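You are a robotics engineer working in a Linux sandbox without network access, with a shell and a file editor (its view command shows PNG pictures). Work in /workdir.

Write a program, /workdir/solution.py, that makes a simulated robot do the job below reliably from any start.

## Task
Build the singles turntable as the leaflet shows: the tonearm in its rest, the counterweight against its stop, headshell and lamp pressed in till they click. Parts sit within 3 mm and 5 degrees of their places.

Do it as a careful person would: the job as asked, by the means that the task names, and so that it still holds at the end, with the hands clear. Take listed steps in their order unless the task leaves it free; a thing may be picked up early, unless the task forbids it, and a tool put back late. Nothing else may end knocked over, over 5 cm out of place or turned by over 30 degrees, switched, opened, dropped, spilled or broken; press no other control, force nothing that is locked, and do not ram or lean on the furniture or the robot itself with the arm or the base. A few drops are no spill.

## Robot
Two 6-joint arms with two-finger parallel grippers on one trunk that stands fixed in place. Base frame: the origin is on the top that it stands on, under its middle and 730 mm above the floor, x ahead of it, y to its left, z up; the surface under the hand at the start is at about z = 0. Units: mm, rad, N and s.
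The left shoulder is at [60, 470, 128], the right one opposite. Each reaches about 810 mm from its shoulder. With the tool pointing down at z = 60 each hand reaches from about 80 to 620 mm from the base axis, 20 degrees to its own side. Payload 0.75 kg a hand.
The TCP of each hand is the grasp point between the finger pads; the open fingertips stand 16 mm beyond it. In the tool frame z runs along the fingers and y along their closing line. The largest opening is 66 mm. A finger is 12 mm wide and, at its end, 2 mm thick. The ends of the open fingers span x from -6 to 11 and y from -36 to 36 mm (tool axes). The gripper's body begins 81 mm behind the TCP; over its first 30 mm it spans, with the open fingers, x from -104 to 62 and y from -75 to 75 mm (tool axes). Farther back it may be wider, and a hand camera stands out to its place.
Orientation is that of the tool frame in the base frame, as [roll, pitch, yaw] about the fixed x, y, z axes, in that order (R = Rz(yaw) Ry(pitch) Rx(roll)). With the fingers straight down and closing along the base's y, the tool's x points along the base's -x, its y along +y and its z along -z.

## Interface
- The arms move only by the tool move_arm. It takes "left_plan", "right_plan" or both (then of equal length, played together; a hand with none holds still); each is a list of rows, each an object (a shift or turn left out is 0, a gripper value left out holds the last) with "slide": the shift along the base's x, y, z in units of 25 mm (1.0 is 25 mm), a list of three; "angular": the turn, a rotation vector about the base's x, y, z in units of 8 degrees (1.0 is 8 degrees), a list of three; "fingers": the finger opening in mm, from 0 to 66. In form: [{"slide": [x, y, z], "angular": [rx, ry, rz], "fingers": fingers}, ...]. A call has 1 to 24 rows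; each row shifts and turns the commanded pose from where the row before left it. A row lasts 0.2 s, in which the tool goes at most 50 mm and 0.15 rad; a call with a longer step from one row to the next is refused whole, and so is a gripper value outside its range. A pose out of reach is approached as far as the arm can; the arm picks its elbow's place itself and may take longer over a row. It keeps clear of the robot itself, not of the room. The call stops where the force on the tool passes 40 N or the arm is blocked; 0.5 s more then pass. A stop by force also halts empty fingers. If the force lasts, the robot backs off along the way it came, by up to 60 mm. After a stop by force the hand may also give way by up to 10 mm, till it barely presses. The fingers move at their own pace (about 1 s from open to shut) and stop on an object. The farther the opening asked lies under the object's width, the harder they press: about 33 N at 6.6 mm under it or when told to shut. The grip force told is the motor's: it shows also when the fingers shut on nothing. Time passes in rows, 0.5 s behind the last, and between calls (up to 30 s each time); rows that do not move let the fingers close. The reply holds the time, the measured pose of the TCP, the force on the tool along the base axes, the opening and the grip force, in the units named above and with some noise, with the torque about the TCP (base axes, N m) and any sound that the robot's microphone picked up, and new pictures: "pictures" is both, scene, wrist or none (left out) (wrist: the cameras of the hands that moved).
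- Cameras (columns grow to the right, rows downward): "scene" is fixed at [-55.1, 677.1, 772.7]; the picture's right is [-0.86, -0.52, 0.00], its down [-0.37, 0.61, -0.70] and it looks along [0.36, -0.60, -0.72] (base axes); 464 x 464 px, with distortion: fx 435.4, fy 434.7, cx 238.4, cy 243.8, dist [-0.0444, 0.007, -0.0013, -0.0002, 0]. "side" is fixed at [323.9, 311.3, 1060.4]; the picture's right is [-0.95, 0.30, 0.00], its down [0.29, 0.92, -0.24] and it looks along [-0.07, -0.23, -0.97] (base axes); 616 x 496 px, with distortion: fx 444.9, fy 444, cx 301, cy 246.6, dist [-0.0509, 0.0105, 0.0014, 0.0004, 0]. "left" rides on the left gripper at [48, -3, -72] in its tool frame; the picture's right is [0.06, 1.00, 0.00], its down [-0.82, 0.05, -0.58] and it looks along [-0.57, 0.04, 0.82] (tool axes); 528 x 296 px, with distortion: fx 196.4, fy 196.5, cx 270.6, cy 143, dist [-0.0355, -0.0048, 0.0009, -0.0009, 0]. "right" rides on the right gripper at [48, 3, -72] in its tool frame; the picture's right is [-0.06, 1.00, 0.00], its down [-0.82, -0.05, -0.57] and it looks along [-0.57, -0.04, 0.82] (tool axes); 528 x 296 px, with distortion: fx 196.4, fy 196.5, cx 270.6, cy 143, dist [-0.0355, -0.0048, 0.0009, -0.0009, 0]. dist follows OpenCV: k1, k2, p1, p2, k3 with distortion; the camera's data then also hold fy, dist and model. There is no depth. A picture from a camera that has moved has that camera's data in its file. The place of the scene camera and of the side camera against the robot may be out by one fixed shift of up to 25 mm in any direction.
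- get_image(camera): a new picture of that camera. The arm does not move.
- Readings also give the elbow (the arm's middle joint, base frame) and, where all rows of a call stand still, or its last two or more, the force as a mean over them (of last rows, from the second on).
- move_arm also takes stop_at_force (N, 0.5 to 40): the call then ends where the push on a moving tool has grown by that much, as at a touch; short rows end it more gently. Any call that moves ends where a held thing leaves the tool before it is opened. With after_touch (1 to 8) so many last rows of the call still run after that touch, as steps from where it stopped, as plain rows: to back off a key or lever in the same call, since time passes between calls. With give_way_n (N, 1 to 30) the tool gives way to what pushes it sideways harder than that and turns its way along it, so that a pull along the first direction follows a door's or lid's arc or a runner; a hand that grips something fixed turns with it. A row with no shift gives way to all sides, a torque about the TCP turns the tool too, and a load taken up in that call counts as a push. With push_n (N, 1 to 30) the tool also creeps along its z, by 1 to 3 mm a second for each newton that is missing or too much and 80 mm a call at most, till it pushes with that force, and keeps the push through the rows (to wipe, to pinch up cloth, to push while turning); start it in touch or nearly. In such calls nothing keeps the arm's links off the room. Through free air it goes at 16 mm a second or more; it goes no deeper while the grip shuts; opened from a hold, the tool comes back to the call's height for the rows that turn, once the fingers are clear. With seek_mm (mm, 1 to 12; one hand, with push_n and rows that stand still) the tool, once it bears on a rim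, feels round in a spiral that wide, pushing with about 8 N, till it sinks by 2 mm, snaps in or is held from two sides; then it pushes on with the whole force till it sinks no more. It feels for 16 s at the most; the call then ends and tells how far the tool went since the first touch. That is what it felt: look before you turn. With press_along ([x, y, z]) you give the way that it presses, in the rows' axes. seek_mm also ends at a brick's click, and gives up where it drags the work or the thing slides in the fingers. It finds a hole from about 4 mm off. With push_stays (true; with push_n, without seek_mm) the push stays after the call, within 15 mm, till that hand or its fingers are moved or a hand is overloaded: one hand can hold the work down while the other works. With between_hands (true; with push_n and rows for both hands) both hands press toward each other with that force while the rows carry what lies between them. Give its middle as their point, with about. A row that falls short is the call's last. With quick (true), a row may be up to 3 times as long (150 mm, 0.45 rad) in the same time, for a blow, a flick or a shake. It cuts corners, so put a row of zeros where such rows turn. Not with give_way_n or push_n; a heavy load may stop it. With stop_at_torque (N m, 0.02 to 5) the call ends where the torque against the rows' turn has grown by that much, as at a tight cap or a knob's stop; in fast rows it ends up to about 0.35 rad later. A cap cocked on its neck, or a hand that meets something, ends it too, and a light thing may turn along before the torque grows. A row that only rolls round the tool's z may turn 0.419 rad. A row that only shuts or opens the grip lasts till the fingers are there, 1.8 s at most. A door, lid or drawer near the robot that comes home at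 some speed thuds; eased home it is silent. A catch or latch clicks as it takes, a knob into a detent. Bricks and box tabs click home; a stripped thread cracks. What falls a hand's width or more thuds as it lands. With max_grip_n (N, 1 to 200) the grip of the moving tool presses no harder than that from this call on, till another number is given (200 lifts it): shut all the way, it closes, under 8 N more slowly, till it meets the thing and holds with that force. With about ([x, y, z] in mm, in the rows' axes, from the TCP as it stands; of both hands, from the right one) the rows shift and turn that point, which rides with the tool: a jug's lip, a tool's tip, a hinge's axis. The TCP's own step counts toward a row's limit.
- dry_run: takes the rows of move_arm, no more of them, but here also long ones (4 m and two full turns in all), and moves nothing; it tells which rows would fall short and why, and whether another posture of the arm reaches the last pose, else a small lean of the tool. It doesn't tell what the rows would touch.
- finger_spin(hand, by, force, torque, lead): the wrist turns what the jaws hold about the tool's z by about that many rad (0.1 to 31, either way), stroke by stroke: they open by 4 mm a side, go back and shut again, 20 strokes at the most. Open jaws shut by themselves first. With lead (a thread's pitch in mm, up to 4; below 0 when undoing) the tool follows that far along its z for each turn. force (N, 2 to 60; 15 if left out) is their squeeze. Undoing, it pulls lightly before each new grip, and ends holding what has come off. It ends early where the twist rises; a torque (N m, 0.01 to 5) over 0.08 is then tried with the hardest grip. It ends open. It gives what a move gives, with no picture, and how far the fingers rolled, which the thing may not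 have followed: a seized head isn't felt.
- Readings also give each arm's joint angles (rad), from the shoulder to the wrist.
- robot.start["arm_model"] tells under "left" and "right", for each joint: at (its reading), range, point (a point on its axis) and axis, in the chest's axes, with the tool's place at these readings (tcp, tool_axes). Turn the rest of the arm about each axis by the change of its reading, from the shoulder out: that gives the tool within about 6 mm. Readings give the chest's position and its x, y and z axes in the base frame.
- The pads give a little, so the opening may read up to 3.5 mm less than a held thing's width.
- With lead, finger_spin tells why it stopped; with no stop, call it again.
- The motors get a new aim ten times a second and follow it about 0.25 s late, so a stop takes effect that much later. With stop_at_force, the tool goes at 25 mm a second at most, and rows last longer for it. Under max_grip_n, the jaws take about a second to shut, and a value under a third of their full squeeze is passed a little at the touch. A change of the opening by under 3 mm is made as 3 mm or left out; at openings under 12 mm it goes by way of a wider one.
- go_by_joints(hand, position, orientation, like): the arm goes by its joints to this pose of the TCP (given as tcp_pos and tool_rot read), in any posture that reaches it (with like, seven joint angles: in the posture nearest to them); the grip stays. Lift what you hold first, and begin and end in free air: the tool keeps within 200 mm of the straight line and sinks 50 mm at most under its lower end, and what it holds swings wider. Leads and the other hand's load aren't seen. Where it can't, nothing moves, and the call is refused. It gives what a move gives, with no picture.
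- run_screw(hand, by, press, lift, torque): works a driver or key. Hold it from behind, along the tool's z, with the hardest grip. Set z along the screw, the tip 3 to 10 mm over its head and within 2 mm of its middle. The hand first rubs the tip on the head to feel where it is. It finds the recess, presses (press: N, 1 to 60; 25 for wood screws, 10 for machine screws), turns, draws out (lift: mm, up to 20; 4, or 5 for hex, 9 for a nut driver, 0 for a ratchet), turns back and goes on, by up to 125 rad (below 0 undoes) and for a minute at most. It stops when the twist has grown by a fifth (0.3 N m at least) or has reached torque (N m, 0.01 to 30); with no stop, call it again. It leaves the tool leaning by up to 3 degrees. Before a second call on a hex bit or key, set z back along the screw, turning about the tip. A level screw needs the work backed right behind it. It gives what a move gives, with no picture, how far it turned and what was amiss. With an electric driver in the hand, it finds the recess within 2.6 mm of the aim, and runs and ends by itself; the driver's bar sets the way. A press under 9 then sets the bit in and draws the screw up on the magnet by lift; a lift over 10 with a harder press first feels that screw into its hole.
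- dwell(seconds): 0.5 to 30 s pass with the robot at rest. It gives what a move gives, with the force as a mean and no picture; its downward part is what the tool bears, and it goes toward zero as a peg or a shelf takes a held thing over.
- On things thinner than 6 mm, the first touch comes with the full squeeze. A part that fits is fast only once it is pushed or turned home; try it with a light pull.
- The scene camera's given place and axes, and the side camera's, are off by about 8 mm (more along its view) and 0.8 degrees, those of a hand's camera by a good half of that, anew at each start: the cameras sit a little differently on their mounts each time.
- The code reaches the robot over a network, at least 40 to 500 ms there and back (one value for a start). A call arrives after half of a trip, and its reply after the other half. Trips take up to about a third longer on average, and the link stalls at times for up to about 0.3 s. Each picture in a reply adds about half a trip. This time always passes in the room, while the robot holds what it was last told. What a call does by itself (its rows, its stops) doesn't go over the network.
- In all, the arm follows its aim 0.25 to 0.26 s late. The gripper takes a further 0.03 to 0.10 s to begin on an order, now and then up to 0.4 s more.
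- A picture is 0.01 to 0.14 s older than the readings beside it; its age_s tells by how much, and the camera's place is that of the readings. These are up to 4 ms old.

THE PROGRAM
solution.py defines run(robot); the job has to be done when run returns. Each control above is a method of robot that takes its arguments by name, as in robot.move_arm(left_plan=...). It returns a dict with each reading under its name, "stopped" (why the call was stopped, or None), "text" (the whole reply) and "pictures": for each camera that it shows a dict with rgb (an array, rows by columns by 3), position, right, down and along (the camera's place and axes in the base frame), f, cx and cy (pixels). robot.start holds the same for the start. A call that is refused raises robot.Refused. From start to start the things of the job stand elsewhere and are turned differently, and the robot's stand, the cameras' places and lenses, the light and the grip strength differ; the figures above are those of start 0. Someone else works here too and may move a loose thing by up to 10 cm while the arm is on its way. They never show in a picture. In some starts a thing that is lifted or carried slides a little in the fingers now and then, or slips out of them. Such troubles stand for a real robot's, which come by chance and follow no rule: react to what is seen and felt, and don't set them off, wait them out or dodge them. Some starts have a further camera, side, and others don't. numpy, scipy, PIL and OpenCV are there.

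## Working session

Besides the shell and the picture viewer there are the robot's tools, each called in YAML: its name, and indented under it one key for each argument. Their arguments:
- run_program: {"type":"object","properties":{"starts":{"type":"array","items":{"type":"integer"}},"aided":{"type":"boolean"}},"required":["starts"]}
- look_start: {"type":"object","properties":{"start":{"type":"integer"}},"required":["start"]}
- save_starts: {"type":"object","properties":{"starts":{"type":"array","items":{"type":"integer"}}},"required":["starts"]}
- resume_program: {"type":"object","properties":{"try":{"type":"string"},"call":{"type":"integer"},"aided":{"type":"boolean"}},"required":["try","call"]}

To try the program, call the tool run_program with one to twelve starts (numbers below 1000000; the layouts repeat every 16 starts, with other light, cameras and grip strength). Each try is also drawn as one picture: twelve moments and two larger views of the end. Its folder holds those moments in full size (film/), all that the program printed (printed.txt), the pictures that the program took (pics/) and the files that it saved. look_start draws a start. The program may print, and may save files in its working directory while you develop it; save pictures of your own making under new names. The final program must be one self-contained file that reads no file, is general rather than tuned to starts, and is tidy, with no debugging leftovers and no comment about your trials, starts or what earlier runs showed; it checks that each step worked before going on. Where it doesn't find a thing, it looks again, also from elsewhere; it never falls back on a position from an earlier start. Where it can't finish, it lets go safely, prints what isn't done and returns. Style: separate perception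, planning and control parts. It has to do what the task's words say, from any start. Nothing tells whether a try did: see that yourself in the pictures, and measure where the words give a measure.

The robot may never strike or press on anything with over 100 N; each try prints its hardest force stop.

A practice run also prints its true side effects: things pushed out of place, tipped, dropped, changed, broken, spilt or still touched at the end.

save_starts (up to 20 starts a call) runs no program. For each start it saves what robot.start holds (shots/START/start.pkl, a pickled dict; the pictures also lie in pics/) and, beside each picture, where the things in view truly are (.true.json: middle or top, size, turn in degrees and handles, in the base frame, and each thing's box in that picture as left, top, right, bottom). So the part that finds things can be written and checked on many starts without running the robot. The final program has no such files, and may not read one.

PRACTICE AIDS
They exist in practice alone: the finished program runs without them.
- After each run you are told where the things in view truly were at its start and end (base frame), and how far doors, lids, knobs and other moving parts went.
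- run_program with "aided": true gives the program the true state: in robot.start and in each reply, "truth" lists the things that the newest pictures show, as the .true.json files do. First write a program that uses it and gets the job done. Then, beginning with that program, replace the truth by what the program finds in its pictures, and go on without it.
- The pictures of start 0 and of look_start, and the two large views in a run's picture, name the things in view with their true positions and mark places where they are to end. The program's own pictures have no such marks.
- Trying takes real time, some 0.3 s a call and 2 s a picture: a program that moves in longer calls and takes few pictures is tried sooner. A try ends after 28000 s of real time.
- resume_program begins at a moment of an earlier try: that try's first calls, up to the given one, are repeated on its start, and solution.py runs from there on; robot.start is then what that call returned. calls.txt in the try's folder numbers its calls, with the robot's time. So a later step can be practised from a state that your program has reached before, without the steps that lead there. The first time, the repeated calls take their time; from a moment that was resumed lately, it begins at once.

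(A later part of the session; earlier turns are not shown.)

```bash
cd /workdir && cat src/50_plan.py
```

```text
# ======================================================================================
# Planning
# ======================================================================================

class Unable(Exception):
    """A step cannot be done as things stand."""


class Blocked(Unable):
    """An arm has no clear way to where it is to go."""


STANDOFF = 55
LEEWAY = 1.5        # by how much nearer than at first planned a hand may come to things, if need be
BOTH_WAYS = (0, 180)
MAKESHIFT = 8       # the cost of a grip in which a part cannot be seated


def spins(step):
    return [Pose(turn(Z, angle)) for angle in range(0, 360, step)]


def pointing(compass, tilt):
    """The tool's axes when it points down, leaning by tilt toward a compass direction that its camera faces."""
    return turn(Z, compass) @ turn(Y, 180 - tilt)


def backed(tool, distance):
    return tool @ Pose(t=-distance * Z)


@dataclass(eq=False)
class Grip:
    """A way to hold a part: its pose in the tool's frame, the spot between the pads and its width there."""
    held: Pose
    spot: np.ndarray
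    width: float
    cost: float = 0.0

    @property
    def least(self):
        """The least opening that the fingers can read while they hold the part."""
        return max(self.width - 6, 2)

    @property
    def pads(self):
        return self.spot + np.outer((-0.5, 0.5), self.width * Y)

    def holding(self, held):
        return Grip(held, self.spot, self.width, self.cost)


def grips(middle, across, width, cost=0.0, rolls=(0,), leans=range(0, 360, 10)):
    """The grips from all sides that close along a line through a part, from deep ones to those at the very tips."""
    found = []
    for lean, roll, depth in itertools.product(leans, rolls, (4, 8, 11, 13)):
        R, spot = swing(Y, across) @ turn(Y, lean) @ turn(Z, roll), np.r_[PAD[:2], depth]
        found.append(Grip(Pose(R, middle - R @ spot).inv, spot, width, cost + (depth - 4) ** 2 / 40))
    return found


def makeshifts(middle, across, width, leans=range(0, 360, 20), cost=0):
    """Grips that serve only to get a part up from an awkward place."""
    return grips(middle, across, width, MAKESHIFT + cost, BOTH_WAYS, leans)


def in_view(options):
    """The grips of a slim part, dearer the more the hand's own camera would see it end on."""
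    for grip in options:
        grip.cost += (max(40 - degrees_between(grip.held.inv(EYE), Z), 0) / 10) ** 2
    return options


@dataclass
class Misfit:
    """How a part lies against its seat: mm across the way that it goes on, mm short along it, and degrees of tilt."""
    aside: float
    short: float
    tilt: float

    @property
    def none(self):
        return self.aside < 2.8 and abs(self.short) < 3 and self.tilt < 4.8


@dataclass
class Part:
    """What the job needs to know of a part. Its seat, and the way that it goes on, are in its mate's frame."""
    grips: list
    alike: list         # the turns that leave it as it was
    mate: str
    seat: Pose
    way: np.ndarray
    depth: float        # how far before its seat it first meets its mate
    guides: tuple       # the points of it that have to be in line with its mate
    rests: tuple        # the directions in it that may point up when it lies ready to be taken and seated
    forces: tuple = (7,)        # the pushes that the fingers give it in turn, once it has entered
    button: np.ndarray = None   # where shut fingertips can press it home
    play: tuple = (1, 1, 1)     # by how many degrees it may turn on its seat
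    clicks: bool = False
    glides: bool = False        # whether it runs level along its mate up to a stop
    spins: bool = False

    def seats(self, mate):
        return [mate @ self.seat @ turn_ for turn_ in (spins(15) if self.spins else self.alike)]

    def nearest_seat(self, mate, pose):
        return min(self.seats(mate), key=lambda seat: np.linalg.norm(seat.R - pose.R))

    def misfit(self, mate, pose):
        seat, way = self.nearest_seat(mate, pose), mate.R @ self.way
        off = seat(self.guides) - pose(self.guides)
        return Misfit(np.linalg.norm(off - np.outer(off @ way, way), axis=1).max(), (off @ way).min(),
                      degrees_between(seat.R[:, 2], pose.R[:, 2]))

    def has_entered(self, misfit):
        return misfit.aside < 5 and misfit.short < self.depth - 4 and misfit.tilt < 12

    def slack(self, along):
        """How it may shift on its mate, if by so many mm along its way."""
        return spread(np.maximum(along * np.abs(self.way), 0.6), self.play)


PARTS = {
    "hub": Part(grips(35.5 * Z, Y, 50) + grips(58 * Z, Y, 6.6, 7) + makeshifts(14 * Z, Y, 6.5)
                + makeshifts(35.5 * Z + 17 * Y, Z, 11.7, [0]), spins(15),
                *SEATS["hub"], -Z, 28, (ORIGIN, 30 * Z), (X + Z, Z - X, X, -X)),
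    "platter": Part(grips(20 * Z, X + Y, 40.3) + makeshifts(15 * Z, X + Y, 40.3), spins(90),
                    *SEATS["platter"], -Z, 36, (10 * Z, 30 * Z), (Z,), play=(1, 1, 15), spins=True),
    "adapter": Part(grips(5.5 * Z, Y, 37) + grips(7.5 * Z, Y, 37, 1.5) + makeshifts(7 * Z + 11 * Y, Z, 14, [0]), spins(15),
                    *SEATS["adapter"], -Z, 20.8, (ORIGIN, 15 * Z), (Z,)),
    "tonearm": Part(grips(22 * Z, Y, 25.8, 0, BOTH_WAYS) + grips(11 * Z, X, 25.8, 3, BOTH_WAYS)
                    + grips(TUBE - 26 * X, Y, 8.4, 5, BOTH_WAYS) + makeshifts(TUBE - 26 * X, Z, 8.4)
                    + makeshifts(19 * Z + 4 * Y, Z, 37.7, [0]) + makeshifts(19 * Z - 4 * Y, Z, 37.7, [180]), [Pose()],
                    *SEATS["tonearm"], -Z, 20.9, (ORIGIN, TUBE + REST - PIVOT), (Z,), play=(1, 2.5, 1)),
    "weight": Part(grips(ORIGIN, Y, 31.5) + makeshifts(10 * Y, Z, 20.6, [0]),
                   spins(15) + [spin @ Pose(turn(X, 180)) for spin in spins(15)],
                   *SEATS["weight"], -X, 29.1, (-10 * Z, 10 * Z), (Z, -Z, X, -X), glides=True),
    "headshell": Part(grips(np.array([-28, 0, 3]), Y, 18, 0, BOTH_WAYS) + makeshifts(np.array([-36, 0, -9]), Y, 16.3)
                      + makeshifts(np.array([-28, 0, -5]), Z, 18.9) + makeshifts(np.array([-21.3, 0, 1]), X, 54), [Pose()],
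                      *SEATS["headshell"], X, 10, (5 * X, -15 * X), (Z,),
                      (8, 12, 15, 18, 21, 25, 30), clicks=True),
    "lamp": Part(in_view([grip for at in (17, 21, 26, 31, 37) for grip in grips(at * Z, Y, 14, abs(at - 26) / 10)])
                 + makeshifts(23.5 * Z, Z, 47, [0]) + makeshifts(3.5 * Z, Y, 4.6, cost=3), spins(15),
                 *SEATS["lamp"], -Z, 10.9, (ORIGIN, 20 * Z), (X, -X),
                 (6, 9, 12), button=47 * Z, clicks=True)}


def as_it_rests(name, pose):
    """A loose part's pose, trued up where it stands or lies about level; a round one gets a level y axis."""
    shape, axis = SHAPES[name], pose.R[:, 2]
    rests = [Z, -Z] + ([unit(axis * [1, 1, 0])] if shape.is_round and abs(axis[2]) < 0.5 else [])
    R = next((swing(axis, rest) for rest in rests if degrees_between(axis, rest) < 6), np.eye(3)) @ pose.R
    if shape.is_round:
        R = swing(Z, R[:, 2]) @ turn(Z, bearing(R[:, 2]) if abs(R[2, 2]) < 0.999 else 0)
    return Pose(R, pose(shape.centre) - R @ shape.centre)


@dataclass
class Stance:
    """A hand at a part, to take it or to leave it."""
    hand: str
    grip: Grip
    tool: Pose
    opening: float
    cost: float


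PARKING_SPOTS = sorted((np.array([x, y, 0]) for x in range(130, 480, 45) for y in range(-495, 496, 45)),
                       key=lambda spot: np.hypot(0.5 * (spot[0] - 250), spot[1]))


def home(world, hand):
    """The angles at which an arm waits, out of the other's way."""
    linkage = world.linkages[hand]
    return linkage.solve(Pose(pointing(0, 0), linkage.base.t + [230, 0, 110]))


class Planner:
    """Finds clear poses and ways for one hand among the things, with the other arm at home or as given."""

    def __init__(self, world, hand, other=None, leeway=0.0):
        self.world, self.hand, self.linkage, self.leeway = world, hand, world.linkages[hand], leeway
        other = other or Posture(home(world, OTHER[hand]), WIDEST)
        tool = world.tool(OTHER[hand], other.angles)
        self.things = world.standing()
        self.things.update({name: (SHAPES[name], tool @ world.mean[name]) for name in world.children(OTHER[hand])})
        self.load = [(SHAPES[name], world.mean[name]) for name in world.children(hand)]
        self.robot = [(MAST, Pose()), (GRIPPER, tool), *finger_parts(tool, other.gap),
                      *arm_parts(world.linkages[OTHER[hand]], other.angles)]

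    def clearance(self, angles, opening, load=(), without=(), enough=15.0):
        """How near the arm and its load, a list of (shape, pose in the tool), come to anything."""
        tool = self.world.tool(self.hand, angles)
        foot, upper, fore = arm_parts(self.linkage, angles)
        near = [thing for name, thing in self.things.items() if name not in without] + self.robot + [foot]
        moving = [(part, 0) for part in finger_parts(tool, opening)] + [((GRIPPER, tool), 5), (fore, 10)]
        moving += [((shape, tool @ held), 0) for shape, held in load]
        least = min([height_over_table(*part) - margin for part, margin in moving]
                    + [enough, gap_between((GRIPPER, tool), upper, enough)])
        for (part, margin), thing in itertools.product(moving, near):
            if least > -3:
                least = min(least, gap_between(part, thing, least + margin) - margin)
        return least

    def reach(self, tool):
        """The angles for a pose of the tool and how awkward they are, or None."""
        angles = self.world.angles_for(self.hand, tool)
        room = self.linkage.room(angles)
        if room < 0.04:
            return None
        stretch = max(1.1 - angles[2] + self.linkage.crank, 0)
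        strain = np.array([max(0.35 - room, 0) / 0.15, stretch / 0.4, angles[3] / 1.2, angles[5] / 4])
        trouble = sum(max(1 - tool.apart(pose, 100) / 90, 0) for pose in self.world.shunned[self.hand])
        return angles, strain @ strain + 6 * trouble

    # ---- stances

    def stance(self, name, grip, poses, away, under=np.inf):
        """The best stance at a part in any of some like poses; away is how the part moves there or from there."""
        options = []
        for tool in (pose @ grip.held.inv for pose in poses):
            reached = lean_cost(tool) < under and self.reach(tool)
            if reached:
                options.append((lean_cost(tool) + reached[1], tool))
        best = None
        for (cost, tool), (spare, extra) in itertools.product(sorted(options, key=lambda pair: pair[0]), ((18, 0), (9, 1.5))):
            opening = min(grip.width + spare, WIDEST)
            if cost + extra < under:
                cost += extra + self._crowding(name, grip, tool, opening, away)
                if cost < under:
                    best, under = Stance(self.hand, grip, tool, opening, cost), cost
        return best

    def _crowding(self, name, grip, tool, opening, away):
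        """The cost of how near the hand comes to other things at a stance, and on its ways there and back."""
        if min(gap_between(part, (SHAPES[name], tool @ grip.held), 4)
               for part in finger_parts(tool, opening) + [(GRIPPER, tool)]) < 2 - self.leeway:
            return np.inf
        checks = [(tool, opening, 0.6), (tool, grip.width, 0.6), (backed(tool, 5), opening, 2),
                  (backed(tool, 20), opening, 3), (backed(tool, STANDOFF), opening, 4),
                  (tool.moved(away / 3), grip.width, 1.5), (tool.moved(away), grip.width, 3)]
        cost = 0
        for pose, gap, least in checks:
            reached = self.reach(pose)
            clear = self.clearance(reached[0], gap, without=[name], enough=least + 4) if reached else -9
            if clear < least - self.leeway:
                return np.inf
            cost = max(cost, 4 * (1 - (clear - least) / 4) ** 2)
        return cost

    def taking(self, name, grip, under=np.inf):
        pose = as_it_rests(name, self.world.pose(name))
        return self.stance(name, grip, [pose @ turn_ for turn_ in PARTS[name].alike], 45 * Z, under)

    def leaving(self, name, grip, under=np.inf):
        part, mate = PARTS[name], self.world.pose(PARTS[name].mate)
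        return self.stance(name, grip, part.seats(mate), -(part.depth + 15) * mate.R @ part.way, under)

    def parking(self, name, grip, ups, under=np.inf, room=30, takers=HANDS):
        """A stance that lays a held part, with one of some directions up, on a free spot within a taker's reach."""
        shape = SHAPES[name]
        spots = [spot for spot in PARKING_SPOTS if np.linalg.norm(spot - self.linkage.base.t) < 680
                 and any(np.linalg.norm(spot - self.world.linkages[hand].base.t) < 635 for hand in takers)]
        for level in (Pose(swing(up, Z)) for up in ups):
            fingers = finger_parts(level @ grip.held.inv, min(grip.width + 18, WIDEST))
            lift = max(-height_over_table(shape, level), *(2 - height_over_table(*finger) for finger in fingers))
            poses = [spin @ level.moved(lift * Z - level(shape.centre) * [1, 1, 0]) for spin in spins(30)]
            free = (self._free(name, [pose.moved(spot) for pose in poses], room) for spot in spots)
            for placed in itertools.islice(filter(None, free), 12 * (least_lean_cost(grip, poses) < under)):
                stance = self.stance(name, grip, placed, 45 * Z, under)
                if stance:
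                    return stance
        return None

    def _free(self, name, poses, room):
        """Those of a part's poses that keep so far away from all else."""
        others = [thing for other, thing in self.things.items() if other != name] + [(MAST, Pose())]
        return [pose for pose in poses if all(gap_between((SHAPES[name], pose), other, room) >= room for other in others)]

    def poking(self, name):
        """The best stance with the shut fingertips on a part's button, or None."""
        pose, best = self.world.pose(name), None
        for compass, tilt in itertools.product(range(0, 360, 30), (0, 12)):
            R = pointing(compass, tilt)
            tool = Pose(R, pose(PARTS[name].button) - R @ FINGERTIP)
            reached = [self.reach(backed(tool, back)) for back in (0, STANDOFF)]
            if all(reached) and all(self.clearance(each[0], 0, without=[name]) > 5 for each in reached):
                cost = reached[0][1] + tilt / 6
                if not best or cost < best.cost:
                    best = Stance(self.hand, None, tool, 0, cost)
        return best

    # ---- ways

    def route(self, start, goal, opening):
        """The postures to pass from start to goal through free air: as low as is safe, else by some detour."""
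        ends = [(angles, self.clearance(angles, opening, self.load)) for angles in (start, goal)]

        def spare(stops, least):
            """The clearance on a way beyond what is wanted, which is less near the ends; exact only down to least."""
            found = np.inf
            for a, b in itertools.pairwise(stops):
                for angles in np.linspace(a, b, 2 + int(self._distance(a, b) / 20)):
                    wanted = min(15, *(clear - 1.5 + 0.2 * self._distance(angles, end) for end, clear in ends))
                    found = min(found, self.clearance(angles, opening, self.load) - wanted)
                    if found < least:
                        return found
            return found

        far = bool(np.linalg.norm(self.linkage.pose(start).t - self.linkage.pose(goal).t) > 100)
        best, best_spare = None, -7
        for height in (0, 110, 140, 180, 230, 290, 350)[far:]:
            stops = [start, self._raised(start, height), self._raised(goal, height), goal]
            found = spare(stops, best_spare)
            if found >= 0:
                return stops[1:]
            if found > best_spare:
                best, best_spare = stops, found
        if best_spare < -3:
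            best = self._detour(start, goal, lambda a, b: spare([a, b], -2) > -2) or best
        if not best:
            raise Blocked("no clear way for the arm")
        return best[1:]

    def _detour(self, start, goal, is_clear):
        """A way found by growing random clear steps from both ends till they meet, with its corners cut; or None."""
        trees, anchors = ([[start]], [[goal]]), np.array([start, goal, home(self.world, self.hand)])
        for attempt in range(900):
            own, other = trees[attempt % 2], trees[1 - attempt % 2]
            target = RANDOM.dirichlet((0.4, 0.4, 0.3)) @ anchors + RANDOM.normal([0, -0.1, 0, 0, 0, 0], [0.25] * 5 + [0.6])
            path = min(own, key=lambda path: self._distance(path[-1], target))
            step = path[-1] + (target - path[-1]) * min(RANDOM.uniform(30, 120) / self._distance(path[-1], target), 1)
            if self.linkage.room(step) > 0.04 and is_clear(step, path[-1]):
                own.append(path + [step])
                rest = min(other, key=lambda path: self._distance(path[-1], step))
                if is_clear(rest[-1], step):
                    return cut_corners((own[-1] + rest[::-1])[::1 if own is trees[0] else -1], is_clear)
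        return None

    def _distance(self, a, b):
        return float(np.linalg.norm((a - b) * [450, 450, 400, 200, 200, 110]))

    def _raised(self, angles, height):
        """The posture that has the tool at least this high, drawn toward the shoulder where the arm falls short."""
        tool = self.linkage.pose(angles)
        rise = max(height - tool.t[2], 0)
        for share in (0, 0.3, 0.6, 1):
            inward = unit((self.linkage.base.t - tool.t) * [1, 1, 0]) * share * rise
            raised = self.linkage.solve(tool.moved(rise * Z + inward), angles)
            if self.linkage.room(raised) > 0:
                return raised
        return angles

    def viewpoints(self, target, start, distance=70, earlier=(), without=(), along=Z):
        """Yield (cost, hand, angles) for views of a point, the best first: about along a line, and unlike earlier ones."""
        queue = []
        for compass, tilt, further in itertools.product(range(0, 360, 30), range(-45, 61, 15), (0, 40, 130)):
            tool = backed(Pose(pointing(compass, tilt), target), distance + further)
            reached = self.reach(tool)
            if reached:
                eye = tool(EYE)
                repeated = sum(max(1 - degrees_between(eye - target, other - target) / 45, 0) for other in earlier)
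                cost = reached[1] + self._distance(start, reached[0]) / 200 + 8 * repeated + further / 15
                cost += 8 * (1 - abs(unit(eye - target) @ along)) + (tilt / 45) ** 2
                heapq.heappush(queue, (cost, tuple(reached[0]), tuple(eye)))
        things = [thing for name, thing in self.things.items() if name not in without] + self.robot
        things = [(shape.solids, pose) for shape, pose in things]
        spots = target + 10 * np.array([ORIGIN, X, -X, Y, -Y])
        while queue:
            cost, angles, eye = heapq.heappop(queue)
            if not eye:
                yield cost, self.hand, np.array(angles)
            elif self.clearance(np.array(angles), WIDEST) >= 15:
                free = cast(things, np.array(eye), unit(spots - eye)).distance > np.linalg.norm(spots - eye, axis=1) - 12
                heapq.heappush(queue, (cost + 10 * (1 - free.mean()), angles, ()))


def cut_corners(stops, is_clear):
    """A way without the stops that it can do without."""
    if len(stops) < 3:
        return stops
    onward = next((index for index in range(len(stops) - 1, 1, -1) if is_clear(stops[0], stops[index])), 1)
    return stops[:1] + cut_corners(stops[onward:], is_clear)


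def lean_cost(tool):
    """A tool works best pointing down."""
    lean = np.degrees(np.arccos(np.clip(-tool.R[2, 2], -1, 1)))
    return (lean / 22) ** 2 + (max(lean - 50, 0) / 8) ** 2 if lean < 80 else np.inf


def least_lean_cost(grip, poses):
    return min(lean_cost(pose @ grip.held.inv) for pose in poses)


def nearest_tool(poses, held, like):
    """The tool's pose for that one of a part's like poses which needs the least turn from an earlier choice."""
    return min((pose @ held.inv for pose in poses), key=lambda tool: np.linalg.norm(tool.R - like.R))


@dataclass
class Handover:
    """The stances of two hands that meet in mid-air, and the cost of that and of seating the part after it."""
    giving: Stance
    taking: Stance
    cost: float


HANDING, PARKING, STRANDED = 12, 18, 50     # the costs of a handover, of a new grip from the table, and of neither


def seating_grips(world, name):
    """The grips that suit a part's seat, each after the least that it can cost there, the cheapest first."""
    seats = PARTS[name].seats(world.pose(PARTS[name].mate))
    bounds = [(grip.cost + least_lean_cost(grip, seats), grip) for grip in PARTS[name].grips]
    return sorted((pair for pair in bounds if pair[0] < MAKESHIFT), key=lambda pair: pair[0])


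class Relay:
    """Plans how a part gets from a giver's grip into one that seats it: by way of the other hand, or of the table."""

    def __init__(self, world, name, giver, leeway=0.0):
        self.world, self.name, self.least, self.onward = world, name, 4 - leeway, {}
        self.giver, self.taker = (Planner(world, hand, leeway=leeway) for hand in (giver, OTHER[giver]))
        part, options = PARTS[name], seating_grips(world, name)
        self.seaters = [planner.hand for planner in (self.giver, self.taker)
                        if any(planner.leaving(name, grip, 12) for _, grip in options[:24])]
        self.detour = np.inf
        if self.seaters == [giver]:
            self.back = Relay(world, name, OTHER[giver])
            self.detour = PARKING + 4 if any(self.back.parking(grip, 12) for _, grip in options[:2]) else np.inf
            options += [(HANDING + grip.cost - MAKESHIFT, grip) for grip in part.grips if grip.cost >= MAKESHIFT]
        self.options = [(bound, grip, grip.holding(grip.held @ turn_)) for bound, grip in options
                        for turn_ in part.alike[::2 if len(part.alike) > 4 else 1]]
        self.axes = np.array([turned.held.R[2] for _, _, turned in self.options]).reshape(-1, 3)
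        self.probes = np.array([turned.held.inv(self._edges(turned.width)) for _, _, turned in self.options])

    def parking(self, grip, under):
        """The giver's stance to lay the part ready for a hand that can seat it, if that costs under so much."""
        return self.giver.parking(self.name, grip, PARTS[self.name].rests, under, takers=self.seaters)

    @staticmethod
    def _edges(width):
        """Points along the edges of the open and the shut fingers."""
        return np.vstack([pose(shape.solids[0].corners[:4] * (1 - share) + shape.solids[0].corners[4:] * share)
                          for opening in (width, width + 12) for shape, pose in finger_parts(Pose(), opening)
                          for share in (0, 0.15, 0.35)])

    def handover(self, grip, under):
        """The best handover from a grip, if it costs under so much."""
        facing = np.flatnonzero(self.axes @ grip.held.R[2] < 0.25)
        if not len(facing):
            return None
        probes = grip.held(self.probes[facing])
        gaps = np.min([shape.distance(pose.inv(probes.reshape(-1, 3))).reshape(len(facing), -1).min(1)
                       for shape, pose in finger_parts(Pose(), grip.width)], 0)
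        best, tries = None, 0
        bounds = np.array([self.options[index][0] for index in facing]) + HANDING + self._tightness(gaps)
        for bound, index in sorted(zip(bounds, facing)):
            if bound >= under or tries > (8 if best else 16):
                break
            least, second, turned = self.options[index]
            cost = HANDING + self._tightness(self._gap(grip, turned))
            if cost + least < under:
                cost += self._onward(second, least)
                meeting = cost < under and self._meeting(grip, turned, under - cost)
                tries += cost < under or second.cost >= MAKESHIFT
                if meeting:
                    best = Handover(*meeting, cost + meeting[0].cost)
                    under = best.cost - 0.5
        return best

    def _tightness(self, gap):
        return np.where(gap < self.least, np.inf, (9 - np.minimum(gap, 9)) ** 2 / 8)

    def _onward(self, grip, least):
        """The cost of getting the part from one of the taker's grips to its seat."""
        if grip not in self.onward and grip.cost < MAKESHIFT:
            stance = self.taker.leaving(self.name, grip, 20)
            self.onward[grip] = grip.cost + stance.cost if stance else least + self.detour
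        elif grip not in self.onward:
            handover = self.back.handover(grip, HANDING + 8)
            self.onward[grip] = least - HANDING + handover.cost if handover else np.inf
        return self.onward[grip]

    def _gap(self, first, second):
        """How near the two hands come to each other, as the one closes in and the other lets go."""
        def hand(grip, spare, back):
            tool = backed(grip.held.inv, back)
            return [(part, 0) for part in finger_parts(tool, min(grip.width + spare, WIDEST))] + [((GRIPPER, tool), 5)]

        if min(gap_between(part, (SHAPES[self.name], Pose()), 4) for part, _ in hand(second, 12, 0)) < 2:
            return 0.0
        least = 9.0
        for one, other in (((0, 0), (12, 0)), ((0, 0), (0, 0)), ((12, 0), (0, 0)), ((0, 0), (12, 15)), ((12, 15), (0, 0))):
            for (a, margin), (b, more) in itertools.product(hand(first, *one), hand(second, *other)):
                if least > self.least:
                    least = min(least, gap_between(a, b, least + margin + more) - margin - more)
        return least

    def _meeting(self, first, second, under):
        """The stances of the giver and the taker at the handiest place to meet, or None."""
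        giver, taker = self.giver, self.taker
        across = unit(first.held.R[2] - second.held.R[2])
        onward = unit(taker.linkage.base.t - giver.linkage.base.t)
        options = []
        for roll, yaw, x, z in itertools.product(range(0, 360, 30), (-25, 0, 25), (250, 340), (200, 280)):
            pose = Pose(turn(Z, yaw) @ turn(onward, roll) @ swing(across, onward), (x, 0, z))
            tools = [pose @ grip.held.inv for grip in (first, second)]
            reached = [max(tool.R[2, 2] for tool in tools) < 0.2 and each.reach(tool)
                       for each, tool in zip((giver, taker), tools)]
            if all(reached):
                options.append((0.3 * (reached[0][1] + reached[1][1]) + (z - 200) / 200, tools, reached[0][0]))
        for cost, tools, angles in sorted(options, key=lambda option: option[0])[:8]:
            near = Planner(self.world, taker.hand, Posture(angles, first.width))
            ways = [taker.reach(backed(tools[1], back)) for back in (STANDOFF, 22, 0)]
            if (cost < under and all(ways) and giver.reach(backed(tools[0], STANDOFF))
                    and giver.clearance(angles, first.width, [(SHAPES[self.name], first.held)], [self.name]) >= 15
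                    and all(near.clearance(way[0], second.width, (), [self.name], 3) >= 2 for way in ways)):
                return [Stance(each.hand, grip, tool, min(grip.width + 12, WIDEST), cost)
                        for each, grip, tool in zip((giver, taker), (first, second), tools)]
        return None


def choose_grip(world, name, leeway=0.0):
    """The best stance to take a part: to seat it with that hand, else with the other, else to lay it ready; or None."""
    part = PARTS[name]
    loose = [as_it_rests(name, world.pose(name)) @ turn_ for turn_ in part.alike]
    seats = part.seats(world.pose(part.mate))
    planners = [Planner(world, hand, leeway=leeway) for hand in HANDS]
    bounds = [(grip.cost + least_lean_cost(grip, loose), least_lean_cost(grip, seats), grip) for grip in part.grips]
    best, under = None, 30.0
    for (first, last, grip), planner in itertools.product(sorted(bounds, key=lambda each: each[0] + each[1]), planners):
        take = (grip.cost < MAKESHIFT and first + last < under
                and planner.taking(name, grip, under - grip.cost - last))
        leave = take and planner.leaving(name, grip, under - grip.cost - take.cost)
        if leave:
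            best, under = take, grip.cost + take.cost + leave.cost - 0.3
    if under < HANDING + 3:
        return best
    relays, found, under = {hand: Relay(world, name, hand, leeway) for hand in HANDS}, 0, under if best else np.inf
    for (first, _, grip), planner in itertools.product(sorted(bounds, key=lambda each: each[0]), planners):
        allowed = min(under - HANDING, 25)
        take = found < 4 and first < allowed and planner.taking(name, grip, allowed - grip.cost)
        if take:
            cost = grip.cost + take.cost
            onward = min(under - cost, STRANDED)
            parked = relays[planner.hand].parking(grip, min(onward - PARKING, 12))
            onward = PARKING + parked.cost if parked else onward
            handover = relays[planner.hand].handover(grip, onward)
            if parked or handover or not best:
                best, under = take, cost + (handover.cost if handover else onward) - 1
                found += under < HANDING + PARKING
    return best
```

```bash
cd /workdir && cat src/60_control.py src/40_find.py
```

```text
# ======================================================================================
# Control
# ======================================================================================

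class Arms:
    """Both arms. Their joints are soft and stick, so each joint is aimed ahead of where it is to go."""

    # How far each joint trails its aim: at least, and per mm of the hand's lever about it.
    SAG = np.array([[0, 6.8, 0, 0, 0, 0], [0, -0.061, -0.025, -0.05, -0.05, 0]]) / 1000
    FRICTION = np.array([[3, 6.4, 8.5, 3, 4.6, 2.6], [0, 0.026, 0, 0, 0, 0]]) / 1000
    STIFFNESS = np.array([200, 300, 290, 80, 80, 30]) * 1000     # N mm per rad

    def __init__(self, robot):
        self.robot, start = robot, robot.start
        chest = Pose(np.transpose(start["chest axes"]), start["chest position"])
        self.linkages = {hand: Linkage(start["arm_model"][hand], chest) for hand in HANDS}
        self.clicks, self.aims, self.ways = 0, {}, {}
        self.learnt = {hand: np.zeros((3, 6)) for hand in HANDS}
        self._read(start)
        self.mounts = {hand: self.told[hand].inv @ Picture(start["pictures"][hand]).told for hand in HANDS}
        for hand in HANDS:
            self.relax(hand)

    def _read(self, reply):
        self.reply, self.postures, self.told = reply, {}, {}
        self.clicks += any(sound in str(reply.get("heard")) for sound in ("snap", "click"))
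        for hand, linkage in self.linkages.items():
            self.told[hand] = Pose(Rotation.from_euler("xyz", reply[f"{hand}_tool_rot"]).as_matrix(),
                                   reply[f"{hand}_tcp_pos"])
            rough = linkage.angles(reply[f"{hand}_joint angles"])
            fine = linkage.solve(self.told[hand], rough)
            angles = fine if fine is not None and np.abs(fine - rough).max() < 0.05 else rough
            self.postures[hand] = Posture(angles, reply[f"{hand}_finger_gap"])

    def angles(self, hand):
        return self.postures[hand].angles

    def gap(self, hand):
        return self.postures[hand].gap

    def bears(self, hand):
        """Whether a hand is held up by more than the friction in its joints."""
        return self.reply[f"{hand}_ft_force"][2] > 10

    def view(self, hand):
        return View(hand, Picture(self.robot.get_image(camera=hand)["pictures"][hand]), self.postures)

    def _lead(self, hand, angles, ways):
        """How far ahead each joint is aimed when it moves the given way: 1, -1, or 0 for rest."""
        points, axes, tool = self.linkages[hand].chain(angles)
        lever = np.cross(tool(-110 * Z) - points, axes)[:, 2]
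        friction = self.FRICTION[0] + self.FRICTION[1] * np.abs(lever)
        return self.SAG[0] + self.SAG[1] * lever + ways * friction + self.learnt[hand][ways, range(6)]

    def relax(self, hand):
        """Aim an arm so that it rests where it is. This ends any push and makes its aim known again."""
        self.ways[hand] = np.zeros(6, int)
        self.aims[hand] = self.angles(hand) + self._lead(hand, self.angles(hand), self.ways[hand])
        pose = self.linkages[hand].pose(self.aims[hand])
        try:
            self._read(self.robot.go_by_joints(hand=hand, position=pose.t.tolist(),
                                               orientation=Rotation.from_matrix(pose.R).as_euler("xyz").tolist(),
                                               like=list(self.reply[f"{hand}_joint angles"])))
        except self.robot.Refused:
            self.aims[hand] = self.angles(hand)

    def _play(self, hand, rows, **options):
        """Play rows, and tell why they stopped early, if they did."""
        for first in range(0, len(rows), 24):
            try:
                self._read(self.robot.move_arm(**{f"{hand}_plan": rows[first:first + 24]}, **options))
                stopped = self.reply["stopped"] or "out of reach" in self.reply["text"] and "it fell short"
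            except self.robot.Refused as refusal:
                stopped = str(refusal)
            if stopped:
                self.relax(hand)
                return stopped
        return None

    def _rows(self, hand, start, end, stride, eased=False):
        """Rows that take the aim from one posture to another, joint by joint in step."""
        for count in itertools.count(1):
            shares = np.r_[:count, count - np.array([0.5, 0.2, 0] if eased else [0])] / count
            poses = [self.linkages[hand].pose(start + share * (end - start)) for share in shares]
            steps = np.array([a.step_to(b) for a, b in zip(poses, poses[1:])])
            if np.linalg.norm(steps.reshape(-1, 2, 3) / [[stride], [stride / 260]], axis=2).max() < 1:
                return [{"slide": (step[:3] / 25).tolist(), "angular": (np.degrees(step[3:]) / 8).tolist()}
                        for step in steps]

    def follow(self, hand, stops, stride, learn=False):
        """Pass through some postures by so many mm a row, and tell why the arm stopped early, if it did.

        Before a joint turns round, its aim crosses the friction band. With learn, the final miss corrects later aims.
        """
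        last, ways, aim, rows = self.angles(hand), self.ways[hand], self.aims[hand], []
        for index, stop in enumerate(stops):
            onward = np.where(np.abs(stop - last) > 0.0015, np.sign(stop - last), ways).astype(int)
            if (onward != ways).any():
                ready = aim + 0.85 * (self._lead(hand, last, onward) - self._lead(hand, last, ways))
                rows += self._rows(hand, aim, ready, 20)
                aim = ready
            end = stop + self._lead(hand, stop, onward)
            rows += self._rows(hand, aim, end, stride, index == len(stops) - 1)
            last, ways, aim = stop, onward, end
        self.aims[hand], self.ways[hand] = aim, ways
        stopped = self._play(hand, rows)
        if learn and not stopped:
            self.learnt[hand][ways, range(6)] += 0.6 * np.clip(last - self.angles(hand), -0.008, 0.008)
        elif stride > 25:
            self.learnt[hand] *= 0.5
        return stopped

    def fingers(self, hand, opening):
        self._play(hand, [{"fingers": float(opening)}, {}])

    def press(self, hand, way, force, reach):
        """Creep along a way, for about so many mm at most, till the tool pushes with the force."""
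        if not self._play(hand, [{}] * min(7 + int(reach / 3), 24), push_n=force, press_along=way.tolist()):
            self.relax(hand)

    def push(self, hand, angles, force, point):
        """Aim at a posture and, beyond it, by as much as each joint gives when a point of the tool exerts a force."""
        points, axes, tool = self.linkages[hand].chain(angles)
        self.ways[hand] = np.zeros(6, int)
        aim = angles + self._lead(hand, angles, self.ways[hand]) + np.cross(axes, tool(point) - points) @ force / self.STIFFNESS
        rows, self.aims[hand] = self._rows(hand, self.aims[hand], aim, 2.5), aim
        return self._play(hand, rows + [{}] * 3)


class Motion:
    """Moves the hands among the things, in the coordinates of the estimate."""

    BRISK, STEADY, SLOW = 30, 12, 4     # mm a row

    def __init__(self, arms, world):
        self.arms, self.world = arms, world
        self.grips, self.lost = {}, {}

    def tool(self, hand):
        return self.world.tool(hand, self.arms.angles(hand))

    def pose(self, name):
        """Where a thing is now, held or not."""
        parent = self.world.parent[name]
        return self.tool(parent) @ self.world.mean[name] if parent in HANDS else self.world.pose(name)

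    def planner(self, hand):
        return Planner(self.world, hand, self.arms.postures[OTHER[hand]])

    def lose(self, name):
        """Strike a thing and its riders from the estimate, and note where to look for them first."""
        for each in reversed(self.world.family(name)):
            self.lost[each] = self.pose(each)(SHAPES[each].centre)
            self.world.forget(each)

    def check_load(self, hand):
        """Give up on a held part if the fingers have shut behind it."""
        for name in self.world.children(hand):
            if self.arms.gap(hand) < self.grips[hand].least:
                self.lose(name)
                raise Unable(f"the {name} has slipped out of the fingers")

    def _follow(self, hand, stops, stride, learn=False):
        stopped = self.arms.follow(hand, stops, stride, learn)
        if stopped and self.world.children(hand):
            self.arms.fingers(hand, 0)
        self.check_load(hand)
        if not stopped and np.abs(self.arms.angles(hand) - stops[-1]).max() > 0.08:
            stopped = "it lagged far behind"
            self.arms.relax(hand)
        if stopped:
            self.world.shunned[hand].append(self.world.tool(hand, stops[-1]))
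            raise Unable(f"the {hand} arm has not got to where it was sent ({stopped})")

    def travel(self, hand, goal):
        """Take an arm through free air to a posture; an idle other arm first goes home."""
        if not self.world.children(OTHER[hand]):
            self.go_home(OTHER[hand])
        self._travel(hand, goal)

    def go_home(self, hand):
        if np.abs(self.arms.angles(hand) - home(self.world, hand)).max() > 0.1:
            self._travel(hand, home(self.world, hand))

    def _travel(self, hand, goal):
        if goal is None:
            raise Unable("a pose is out of reach")
        self._follow(hand, self.planner(hand).route(self.arms.angles(hand), goal, self.arms.gap(hand)), self.BRISK)

    def _line(self, hand, start, end):
        """The postures along a straight line, without the first."""
        count = 1 + int(np.linalg.norm(end.t - start.t) / 18)
        stops = [self.world.angles_for(hand, start.toward(end, (step + 1) / count), self.arms.angles(hand))
                 for step in range(count)]
        if any(stop is None for stop in stops):
            raise Unable("a pose is out of reach")
        return stops

    def slide(self, hand, tool, stride=STEADY):
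        """Move a hand in a straight line."""
        self._follow(hand, self._line(hand, self.tool(hand), tool), stride)

    def back_off(self, hand):
        self.slide(hand, backed(self.tool(hand), STANDOFF))

    def move(self, hand, tool):
        """Move a hand straight to a pose that is near, and else by a planned way."""
        step = self.tool(hand).step_to(tool)
        if np.linalg.norm(step[:3]) < STANDOFF and np.linalg.norm(step[3:]) < 0.15:
            self.slide(hand, tool)
        else:
            self.travel(hand, self.world.angles_for(hand, tool))

    def home_in(self, hand, tool, way, points, tolerance):
        """Bring a hand slowly along a way to a pose, again and again till some points of it miss by little."""
        before, counted = tool.moved(-7 * way), np.eye(3) - 0.5 * np.outer(way, way)
        for attempt in range(8):
            self._follow(hand, self._line(hand, self.tool(hand), before) + self._line(hand, before, tool), self.SLOW, True)
            miss = np.linalg.norm((self.tool(hand)(points) - tool(points)) @ counted, axis=1).max()
            bears = self.arms.bears(hand)
            if bears:
                self.arms.relax(hand)
            if miss < tolerance * (1 + attempt / 4):
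                return
            if bears and attempt:
                break
        raise Unable(f"the {hand} hand does not come to rest where it should")

    def advance(self, hand, tool, way):
        """Slide a hand along a way to a pose in short steps, and stop pushing on where it falls behind."""
        while True:
            left = max((tool.t - self.tool(hand).t) @ way - 8, 0)
            self.slide(hand, tool.moved(-left * way), self.SLOW)
            if not left or (tool.t - self.tool(hand).t) @ way > left + 3:
                return

    def shove(self, hand, line, way, point, forces):
        """Push along a way with growing forces till something clicks or gives way.

        The tool is kept on the line through a pose; the force acts at a point of the tool.
        """
        clicks, start = self.arms.clicks, self.tool(hand)(point) @ way
        for force in forces:
            depth = self.tool(hand)(point) @ way
            angles = self.world.angles_for(hand, line.moved(way * (depth - line(point) @ way)), self.arms.angles(hand))
            if (angles is None or depth > start + 8 or self.arms.push(hand, angles, force * way, point)
                    or self.arms.clicks > clicks):
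                break
        self.arms.relax(hand)
RANDOM = np.random.default_rng(1)
WORK_AREA = np.array([[-120, -640], [760, 640]])
SEARCH_SPOTS = [np.array([x, y, 10]) for x in (-50, 70, 200, 330, 460) for y in range(-585, 586, 130)]
SIGHT = 420
UPRIGHT = ("plinth", "board", "leaflet")


def in_work_area(points):
    return np.all((points[:, :2] > WORK_AREA[0]) & (points[:, :2] < WORK_AREA[1]), 1)


class Evidence:
    """What a view shows beyond the things that are known: the log odds of each of a shape's materials at each pixel."""

    def __init__(self, world, view, shape, without=(), in_mid_air=False):
        self.shape, self.picture, self.camera = shape, view.picture, world.camera(view)
        things = list(world.scene(view, without).values())
        measure_cast(self.picture, things, self.camera)
        self.rays = np.zeros(self.picture.smooth.shape, np.float32)
        self.distance, material = self.rays[..., 0].copy(), np.zeros(self.rays.shape[:2], np.uint8)
        for rows in np.array_split(np.arange(len(material)), 6):
            rays = self.picture.rays(np.dstack(np.meshgrid(np.arange(material.shape[1]), rows))) @ self.camera.R.T
            hits = cast(things, self.camera.t, rays.reshape(-1, 3))
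            within = in_work_area(self.camera.t + rays.reshape(-1, 3) * hits.distance[:, None])
            self.rays[rows], self.distance[rows] = rays, hits.distance.reshape(len(rows), -1)
            material[rows] = np.where(within, hits.material, UNKNOWN).reshape(len(rows), -1)
        self.depth = cv2.erode(self.distance, np.ones((3, 3)))
        tones, near = self.picture.tones(self.picture.smooth), np.ones((5, 5), np.uint8)
        murky = (cv2.dilate(material, near) != cv2.erode(material, near)) | (material >= PAPER)

        def chance(kind):
            return np.exp(likeness(tones, kind) + TONE_PEAK[kind])

        otherwise = np.exp(self._expected(tones, material)) + 0.04 * sum(map(chance, range(UNKNOWN + 1)))
        most = np.where(murky & (not in_mid_air), 0, np.inf)
        self.odds = {kind: np.minimum(np.log(chance(kind) / otherwise + 0.1), most).astype(np.float32)
                     for kind in {solid.material for solid in shape.solids} - set(NONDESCRIPT)}

    @staticmethod
    def _expected(tones, material):
        """The log likelihood of each pixel if it shows what is known; large surfaces are held to their own shade."""
        broad = np.vstack([likeness(*rows) for rows in zip(np.array_split(tones, 6), np.array_split(material, 6))])
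        expected = broad + TONE_PEAK[material]
< truncated lines 293-301 >
...ocal = -4 * np.log1p((miss ** 2).sum(-1) / 5)
                weights = own * np.exp((broad + local) / 3)
            expected[own] = local[own] + TONE_PEAK[surface]
        return expected

    def rate(self, Rs, ts, blur):
        """About the summed log odds of the pixels that the shape would cover, for many poses at once."""
        shape, score = self.shape, np.zeros(len(ts))
        centres = self.camera.inv(ts + Rs @ shape.centre)
        margin = -shape.reach * self.picture.focal[0] / np.maximum(centres[:, 2:], 30)
        shown = np.flatnonzero((centres[:, 2] > 30) & (np.linalg.norm(centres, axis=1) < SIGHT + shape.reach)
                               & self.picture.holds(self.picture.project(centres), margin))
        odds = {kind: cv2.GaussianBlur(cv2.dilate(each, np.ones((3, 3))) if blur > 1.2 else each, (0, 0), blur)
                for kind, each in self.odds.items() if len(shown)}
        for first in range(0, len(shown), 400):
            some = shown[first:first + 400]
            score[some] = self._cover(odds, self.camera.R.T @ Rs[some], self.camera.inv(ts[some]))
        return score

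    def _cover(self, odds, Rs, ts):
        """The odds summed over the spots that face the camera, for poses in its frame."""
        spots, seen = self.shape.spots
        points = spots[:, :3].astype(np.float32) @ Rs.astype(np.float32).transpose(0, 2, 1) + ts.astype(np.float32)[:, None]
        eyes = -np.einsum("nij,ni->nj", Rs, ts)
        facing = (eyes @ spots[:, 3:6].T - (spots[:, :3] * spots[:, 3:6]).sum(1)).clip(0)
        area = spots[0, 7] * facing * self.picture.focal[0] ** 2 / np.maximum(points[..., 2], 30) ** 3
        area *= seen[((eyes - self.shape.centre) @ Shape.SIDES.T).argmax(1)] & (points[..., 2] > 30)
        pixels = self.picture.project(points).astype(np.float32)
        area *= cv2.remap(self.depth, pixels, None, cv2.INTER_NEAREST) > np.linalg.norm(points, axis=-1) - 8
        score = 0
        for kind in np.unique(spots[:, 6]).astype(int):
            own = spots[:, 6] == kind
            score += (cv2.remap(odds[kind], np.ascontiguousarray(pixels[:, own]), None, cv2.INTER_LINEAR) * area[:, own]).sum(1)
        return score

    def judge(self, pose, camera):
        """The summed log odds of the pixels that the shape covers, seen from camera, and how many they are."""
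        pose = self.camera @ camera.inv @ pose
        offset = pose(self.shape.centre) - self.camera.t
        near = self.rays @ offset > np.sqrt(max(offset @ offset - self.shape.reach ** 2, 0))
        hits = cast([(self.shape.solids, pose)], self.camera.t, self.rays[near].astype(float))
        shown = (hits.owner == 0) & (hits.distance < self.depth[near] + 4)
        odds = np.hstack([each[near][shown & (hits.material == kind)] for kind, each in self.odds.items()])
        return np.array([odds.sum(), len(odds)], float)

    def propose(self, Rs):
        """For each rotation a place that lays a spot of the shape on a likely pixel, about as if it rested there."""
        spots = self.shape.spots[0]
        picked = spots[RANDOM.integers(len(spots), size=len(Rs))]
        ts = np.full((len(Rs), 3), np.nan)
        lowest = (Rs[:, 2].astype(np.float32) @ spots[:, :3].T.astype(np.float32)).min(1)
        for kind in np.unique(picked[:, 6]).astype(int):
            own = np.flatnonzero(picked[:, 6] == kind)
            chance = cv2.GaussianBlur(self.odds[kind], (0, 0), 1.2).clip(0).ravel().astype(float) ** 2
            if chance.sum() > 1:
                pixels = RANDOM.choice(len(chance), len(own), p=chance / chance.sum())
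                rays = self.rays.reshape(-1, 3)[pixels]
                behind = self.camera.t[2] + rays[:, 2] * self.distance.ravel()[pixels]
                offsets = np.einsum("nij,nj->ni", Rs[own], picked[own, :3])
                floor = np.where(RANDOM.random(len(own)) < 0.6, behind, RANDOM.choice([0, 16, DECK], len(own)))
                way = (floor + offsets[:, 2] - lowest[own] - self.camera.t[2]) / np.minimum(rays[:, 2], -0.1)
                ts[own] = self.camera.t + rays * way[:, None] - offsets
        return ts


def random_rotations(count, upright):
    """Any heading; unless upright, half of them lie on one of the thing's six sides and half are anyhow."""
    yaws = Rotation.from_rotvec(RANDOM.uniform(0, 2 * np.pi, (count, 1)) * Z).as_matrix()
    if upright:
        return yaws
    sides = np.array([swing(side, Z) for side in (Z, Z, -Z, X, -X, Y, -Y)])
    anyhow = Rotation.from_quat(RANDOM.normal(size=(count, 4))).as_matrix()
    return np.where(RANDOM.random((count, 1, 1)) < 0.5, yaws @ sides[RANDOM.integers(7, size=count)], anyhow)


def distinct(shape, Rs, ts, scores, count, apart):
    """The indices of the best poses that differ from each other by so many mm at the thing's ends."""
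    probes = shape.centre + shape.reach * (np.array([Z, -Z]) if shape.is_round else np.array([X, -X, Y]))
    marks = (probes @ Rs.transpose(0, 2, 1) + ts[:, None]).reshape(len(ts), -1) / np.sqrt(len(probes))
    left, chosen = np.argsort(-scores), []
    while len(left) and len(chosen) < count:
        chosen.append(left[0])
        left = left[np.linalg.norm(marks[left] - marks[left[0]], axis=1) > apart]
    return np.array(chosen)


def climb(shape, evidence, Rs, ts, upright=False, count=4):
    """From many guesses, the few poses at which the shape explains the evidence best, the best first."""
    def rate(Rs, ts, blur):
        return sum(each.rate(Rs, ts, blur) for each in evidence)

    freedom = np.array([1, 1, 0, 0, 0, 1] if upright else [1] * 6)
    size = np.sqrt(shape.reach / 30)
    scores = rate(Rs, ts, 2.0)
    for keep, children, stride, blur in ((80, 16, 5, 2), (50, 24, 3.5, 1.5), (30, 30, 2.5, 1), (20, 40, 1.6, 1),
                                         (12, 50, 1.1, 0.7), (10, 50, 0.7, 0.7)):
        best = distinct(shape, Rs, ts, scores, keep, 6 * size)
        Rs, ts = np.repeat(Rs[best], children, 0), np.repeat(ts[best], children, 0)
        steps = RANDOM.normal(size=(len(ts), 6)) * freedom * stride * size * RANDOM.uniform(0.3, 1.2, (len(ts), 1))
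        steps[::children] = 0
        centres = ts + Rs @ shape.centre + steps[:, :3]
        Rs = Rotation.from_rotvec(1.6 * steps[:, 3:] / shape.reach).as_matrix() @ Rs
        ts = centres - Rs @ shape.centre
        scores = rate(Rs, ts, blur)
        best = np.arange(0, len(ts), children) + scores.reshape(-1, children).argmax(1)
        Rs, ts, scores = Rs[best], ts[best], scores[best]
    return [Pose(Rs[i], ts[i]) for i in distinct(shape, Rs, ts, scores, count, 10 * size)]


def guesses(shape, evidence, upright=False, near=None, within=np.inf, count=4, seats=()):
    """Likely poses of a thing that rests somewhere in view, or is swung round on one of some seats."""
    Rs = random_rotations(len(evidence) * (12000 // len(evidence)), upright)
    ts = np.vstack([each.propose(share) for each, share in zip(evidence, np.split(Rs, len(evidence)))])
    if upright:
        ts[:, 2] *= 0
    centres = (ts + Rs @ shape.centre)[:, :2]
    good = in_work_area(centres)
    if near is not None:
        good &= np.linalg.norm(centres - near[:2], axis=1) < within
    good = RANDOM.permutation(np.flatnonzero(good))[:4000]
    Rs, ts = Rs[good], ts[good]
    for seat in seats:
        Rs, ts = np.vstack([Rs, random_rotations(400, True) @ seat.R]), np.vstack([ts, np.tile(seat.t, (400, 1))])
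    return climb(shape, evidence, Rs, ts, upright, count) if len(ts) else []


@dataclass
class Sighting:
    """A pose of a thing, with the estimate that holds it and how well the views bear it out."""
    world: World
    support: Support
    odds: float
    pixels: float
    merit: float

    @property
    def promising(self):
        return self.sound or self.merit > 2 and self.odds > 0

    @property
    def sound(self):
        """Whether both the colours and the edges speak for it, or many of the edges do."""
        share, count = self.support.share, self.support.count
        return self.merit > 0 and (share > 0.4 and self.odds > 0.1 * self.pixels > 0 or share > 0.56 and count > 60)


def seat_in(world, name):
    """The pose that a part has on its mate, as a list; that is empty while the mate is not known to stand."""
    mate, seat = SEATS.get(name, (None, None))
    return [world.pose(mate) @ seat] if mate in world.standing() else []


def weigh(world, name, pose, views, evidence, rounds):
    """Try a pose of a thing that stands free: fit it to the views in a copy of the world, and rate the result."""
    world, shape = world.copy(), SHAPES[name]
    if name in UPRIGHT:
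        world.put(name, pose, SLIDING, share=2.5)
    else:
        world.put(name, pose, TUMBLING)
    support = world.fit(views, [name], rounds)[name]
    pose = world.mean[name]
    odds, pixels = sum(each.judge(pose, world.camera(view)) for each, view in zip(evidence, views))
    gap = min([height_over_table(shape, pose)]
              + [gap_between((shape, pose), other) for other in world.standing(world.family(name)).values()])
    if any(np.linalg.norm(seat.t - pose.t) < 25 for seat in seat_in(world, name)):
        gap = max(gap, 0)
    merit = max(odds, -0.2 * pixels) / 50 + support.count * (support.share - 0.4) - min(max(abs(gap) - 1, 0) ** 2, 40)
    return Sighting(world, support, odds, pixels, merit)


def flips(name, pose):
    """The pose of a round part that is turned end over end, as a list; that is empty for other things."""
    middle = Pose(t=BULK.get(name, 0) * Z)
    return [pose @ middle @ Pose(turn(X, 180)) @ middle.inv] if name in BULK and SHAPES[name].is_round else []


def sight(world, name, views, near=None, within=np.inf, rounds=NEAR, known=()):
    """The likely poses of a thing that stands free somewhere in the views, the likeliest first."""
    shape = STOCKED_BOARD if name == "board" and name not in world.parent else SHAPES[name]
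    evidence = [Evidence(world, view, shape, world.family(name)) for view in views]
    seats = [seat for seat in seat_in(world, name) if near is not None and np.linalg.norm(seat.t - near) < 100]
    poses = guesses(shape, evidence, name in UPRIGHT, near, within, seats=seats) + seats
    if name == "platter":
        poses += guesses(shape, evidence, True, near, within, count=2)
    poses += [*known, world.pose(name)] if name in world.parent else known
    found = [weigh(world, name, pose, views, evidence, rounds) for pose in poses]
    for _ in range(2 if found and name in BULK else 0):
        best = max(found, key=lambda each: each.merit).world.pose(name)
        middle = Pose(t=best(BULK[name] * Z))
        level = middle @ Pose(swing(best.R[:, 2], Z)) @ middle.inv @ best
        found += [weigh(world, name, pose, views, evidence, rounds)
                  for pose in (level, *flips(name, best), *flips(name, level))]
    return sorted(found, key=lambda each: -each.merit)


def is_in_doubt(name, found):
    """Whether the likeliest sighting of a part has a close rival that lies the other way round."""
    axis = found[0].world.pose(name).R[:, 2]
    return name in BULK and any(each.merit > found[0].merit - 10 and each.world.pose(name).R[:, 2] @ axis < 0
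                                for each in found)


def calibrate(world, hand, views):
    """Find where a hand's camera sits from the fingers in its views: the best of the fits from several first guesses."""
    def attempt(offset):
        trial = world.copy()
        trial.mean[hand, "mount"] = world.mean[hand, "mount"].moved(offset)
        return sum(each.matched for each in trial.fit(views, FINGER_NAMES[hand], FAR).values()), trial

    world.adopt(max(map(attempt, [ORIGIN, *itertools.product((-5, 5), repeat=3)]), key=lambda pair: pair[0])[1])


def match(world, view, names):
    """A copy of the world that is fitted to the named things and the fingers in a view, and each one's support."""
    def attempt(rounds):
        trial = world.copy()
        support = trial.fit([view], names + sum(FINGER_NAMES.values(), []), rounds)
        return sum(each.matched for each in support.values()), trial, support

    best = attempt(NEAR)
    if best[0] < 0.6 * sum(each.count for each in best[2].values()):
        wide = attempt(FAR[1:])
        best = wide if wide[0] > 1.05 * best[0] else best
    return best[1:]


def shifts(world, view, name):
    """Poses in its parent's frame to which a thing may have shifted: near ones, then the likeliest in the fingers."""
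    pose, shape, hand = world.mean[name], SHAPES[name], world.parent[name]
    yield pose
    for step in world.slack[name].T:
        if np.linalg.norm(step * np.repeat([1, shape.reach], 3)) > 3.5:
            yield from (pose.nudged(1.5 * sign * step) for sign in (-1, 1))
    yield from flips(name, pose)
    if hand in HANDS:
        turns = Rotation.from_rotvec(RANDOM.normal(0, 0.55, (6000, 1)) * Y).as_matrix()
        Rs, ts = turns @ pose.R, PAD + turns @ (pose.t - PAD) + RANDOM.normal(0, 10, (len(turns), 3)) * [1, 0, 1]
        tool = world.view_tool(view, hand)
        scores = Evidence(world, view, shape, [name], True).rate(tool.R @ Rs, tool(ts), 1.0)
        yield from (Pose(Rs[index], ts[index]) for index in distinct(shape, Rs, ts, scores, 8, 6))


def track(world, view, name, support):
    """A pose near a thing's known one that the view bears out clearly better; or None."""
    best, least = None, max(support.share + 0.12, 0.5)
    for pose in shifts(world, view, name):
        trial = world.copy()
        trial.loosen(name)
        trial.mean[name] = pose
        found = trial.fit([view], world.family(name), FAR[1:])[name]
        if found.share > least and found.count > 0.5 * support.count and found.matched > 1.2 * support.matched:
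            best, least = trial.mean[name], found.share
        if best and least > 0.68:
            break
    if not best and support.denies and world.parent[name] is None:
        found = sight(world, name, [view], world.centre(name), 140, FAR[1:])
        if found[0].sound and found[0].support.count > 30 and not found[0].support.weak:
            best = found[0].world.mean[name]
    return best


def observe(world, view, without=()):
    """Take in a view, follow things that have shifted, and tell each thing's support. A denied one stays as it was."""
    world.add_view(view)
    names = [name for name in world.parent if name not in without]
    fitted, support = match(world, view, names)
    for name in sorted(names, key=lambda name: -support[name].count):
        pose = support[name].weak and track(fitted, view, name, support[name])
        if pose:
            world.mean[name] = pose
            if world.parent[name] in HANDS:
                world.slack[name] = slipping(pose)
            world.loosen(name)
            fitted, support = match(world, view, names)
    if any(support[name].denies for name in names):
        fitted = match(world, view, [name for name in names if not support[name].denies])[0]
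    world.adopt(fitted)
    return support
```

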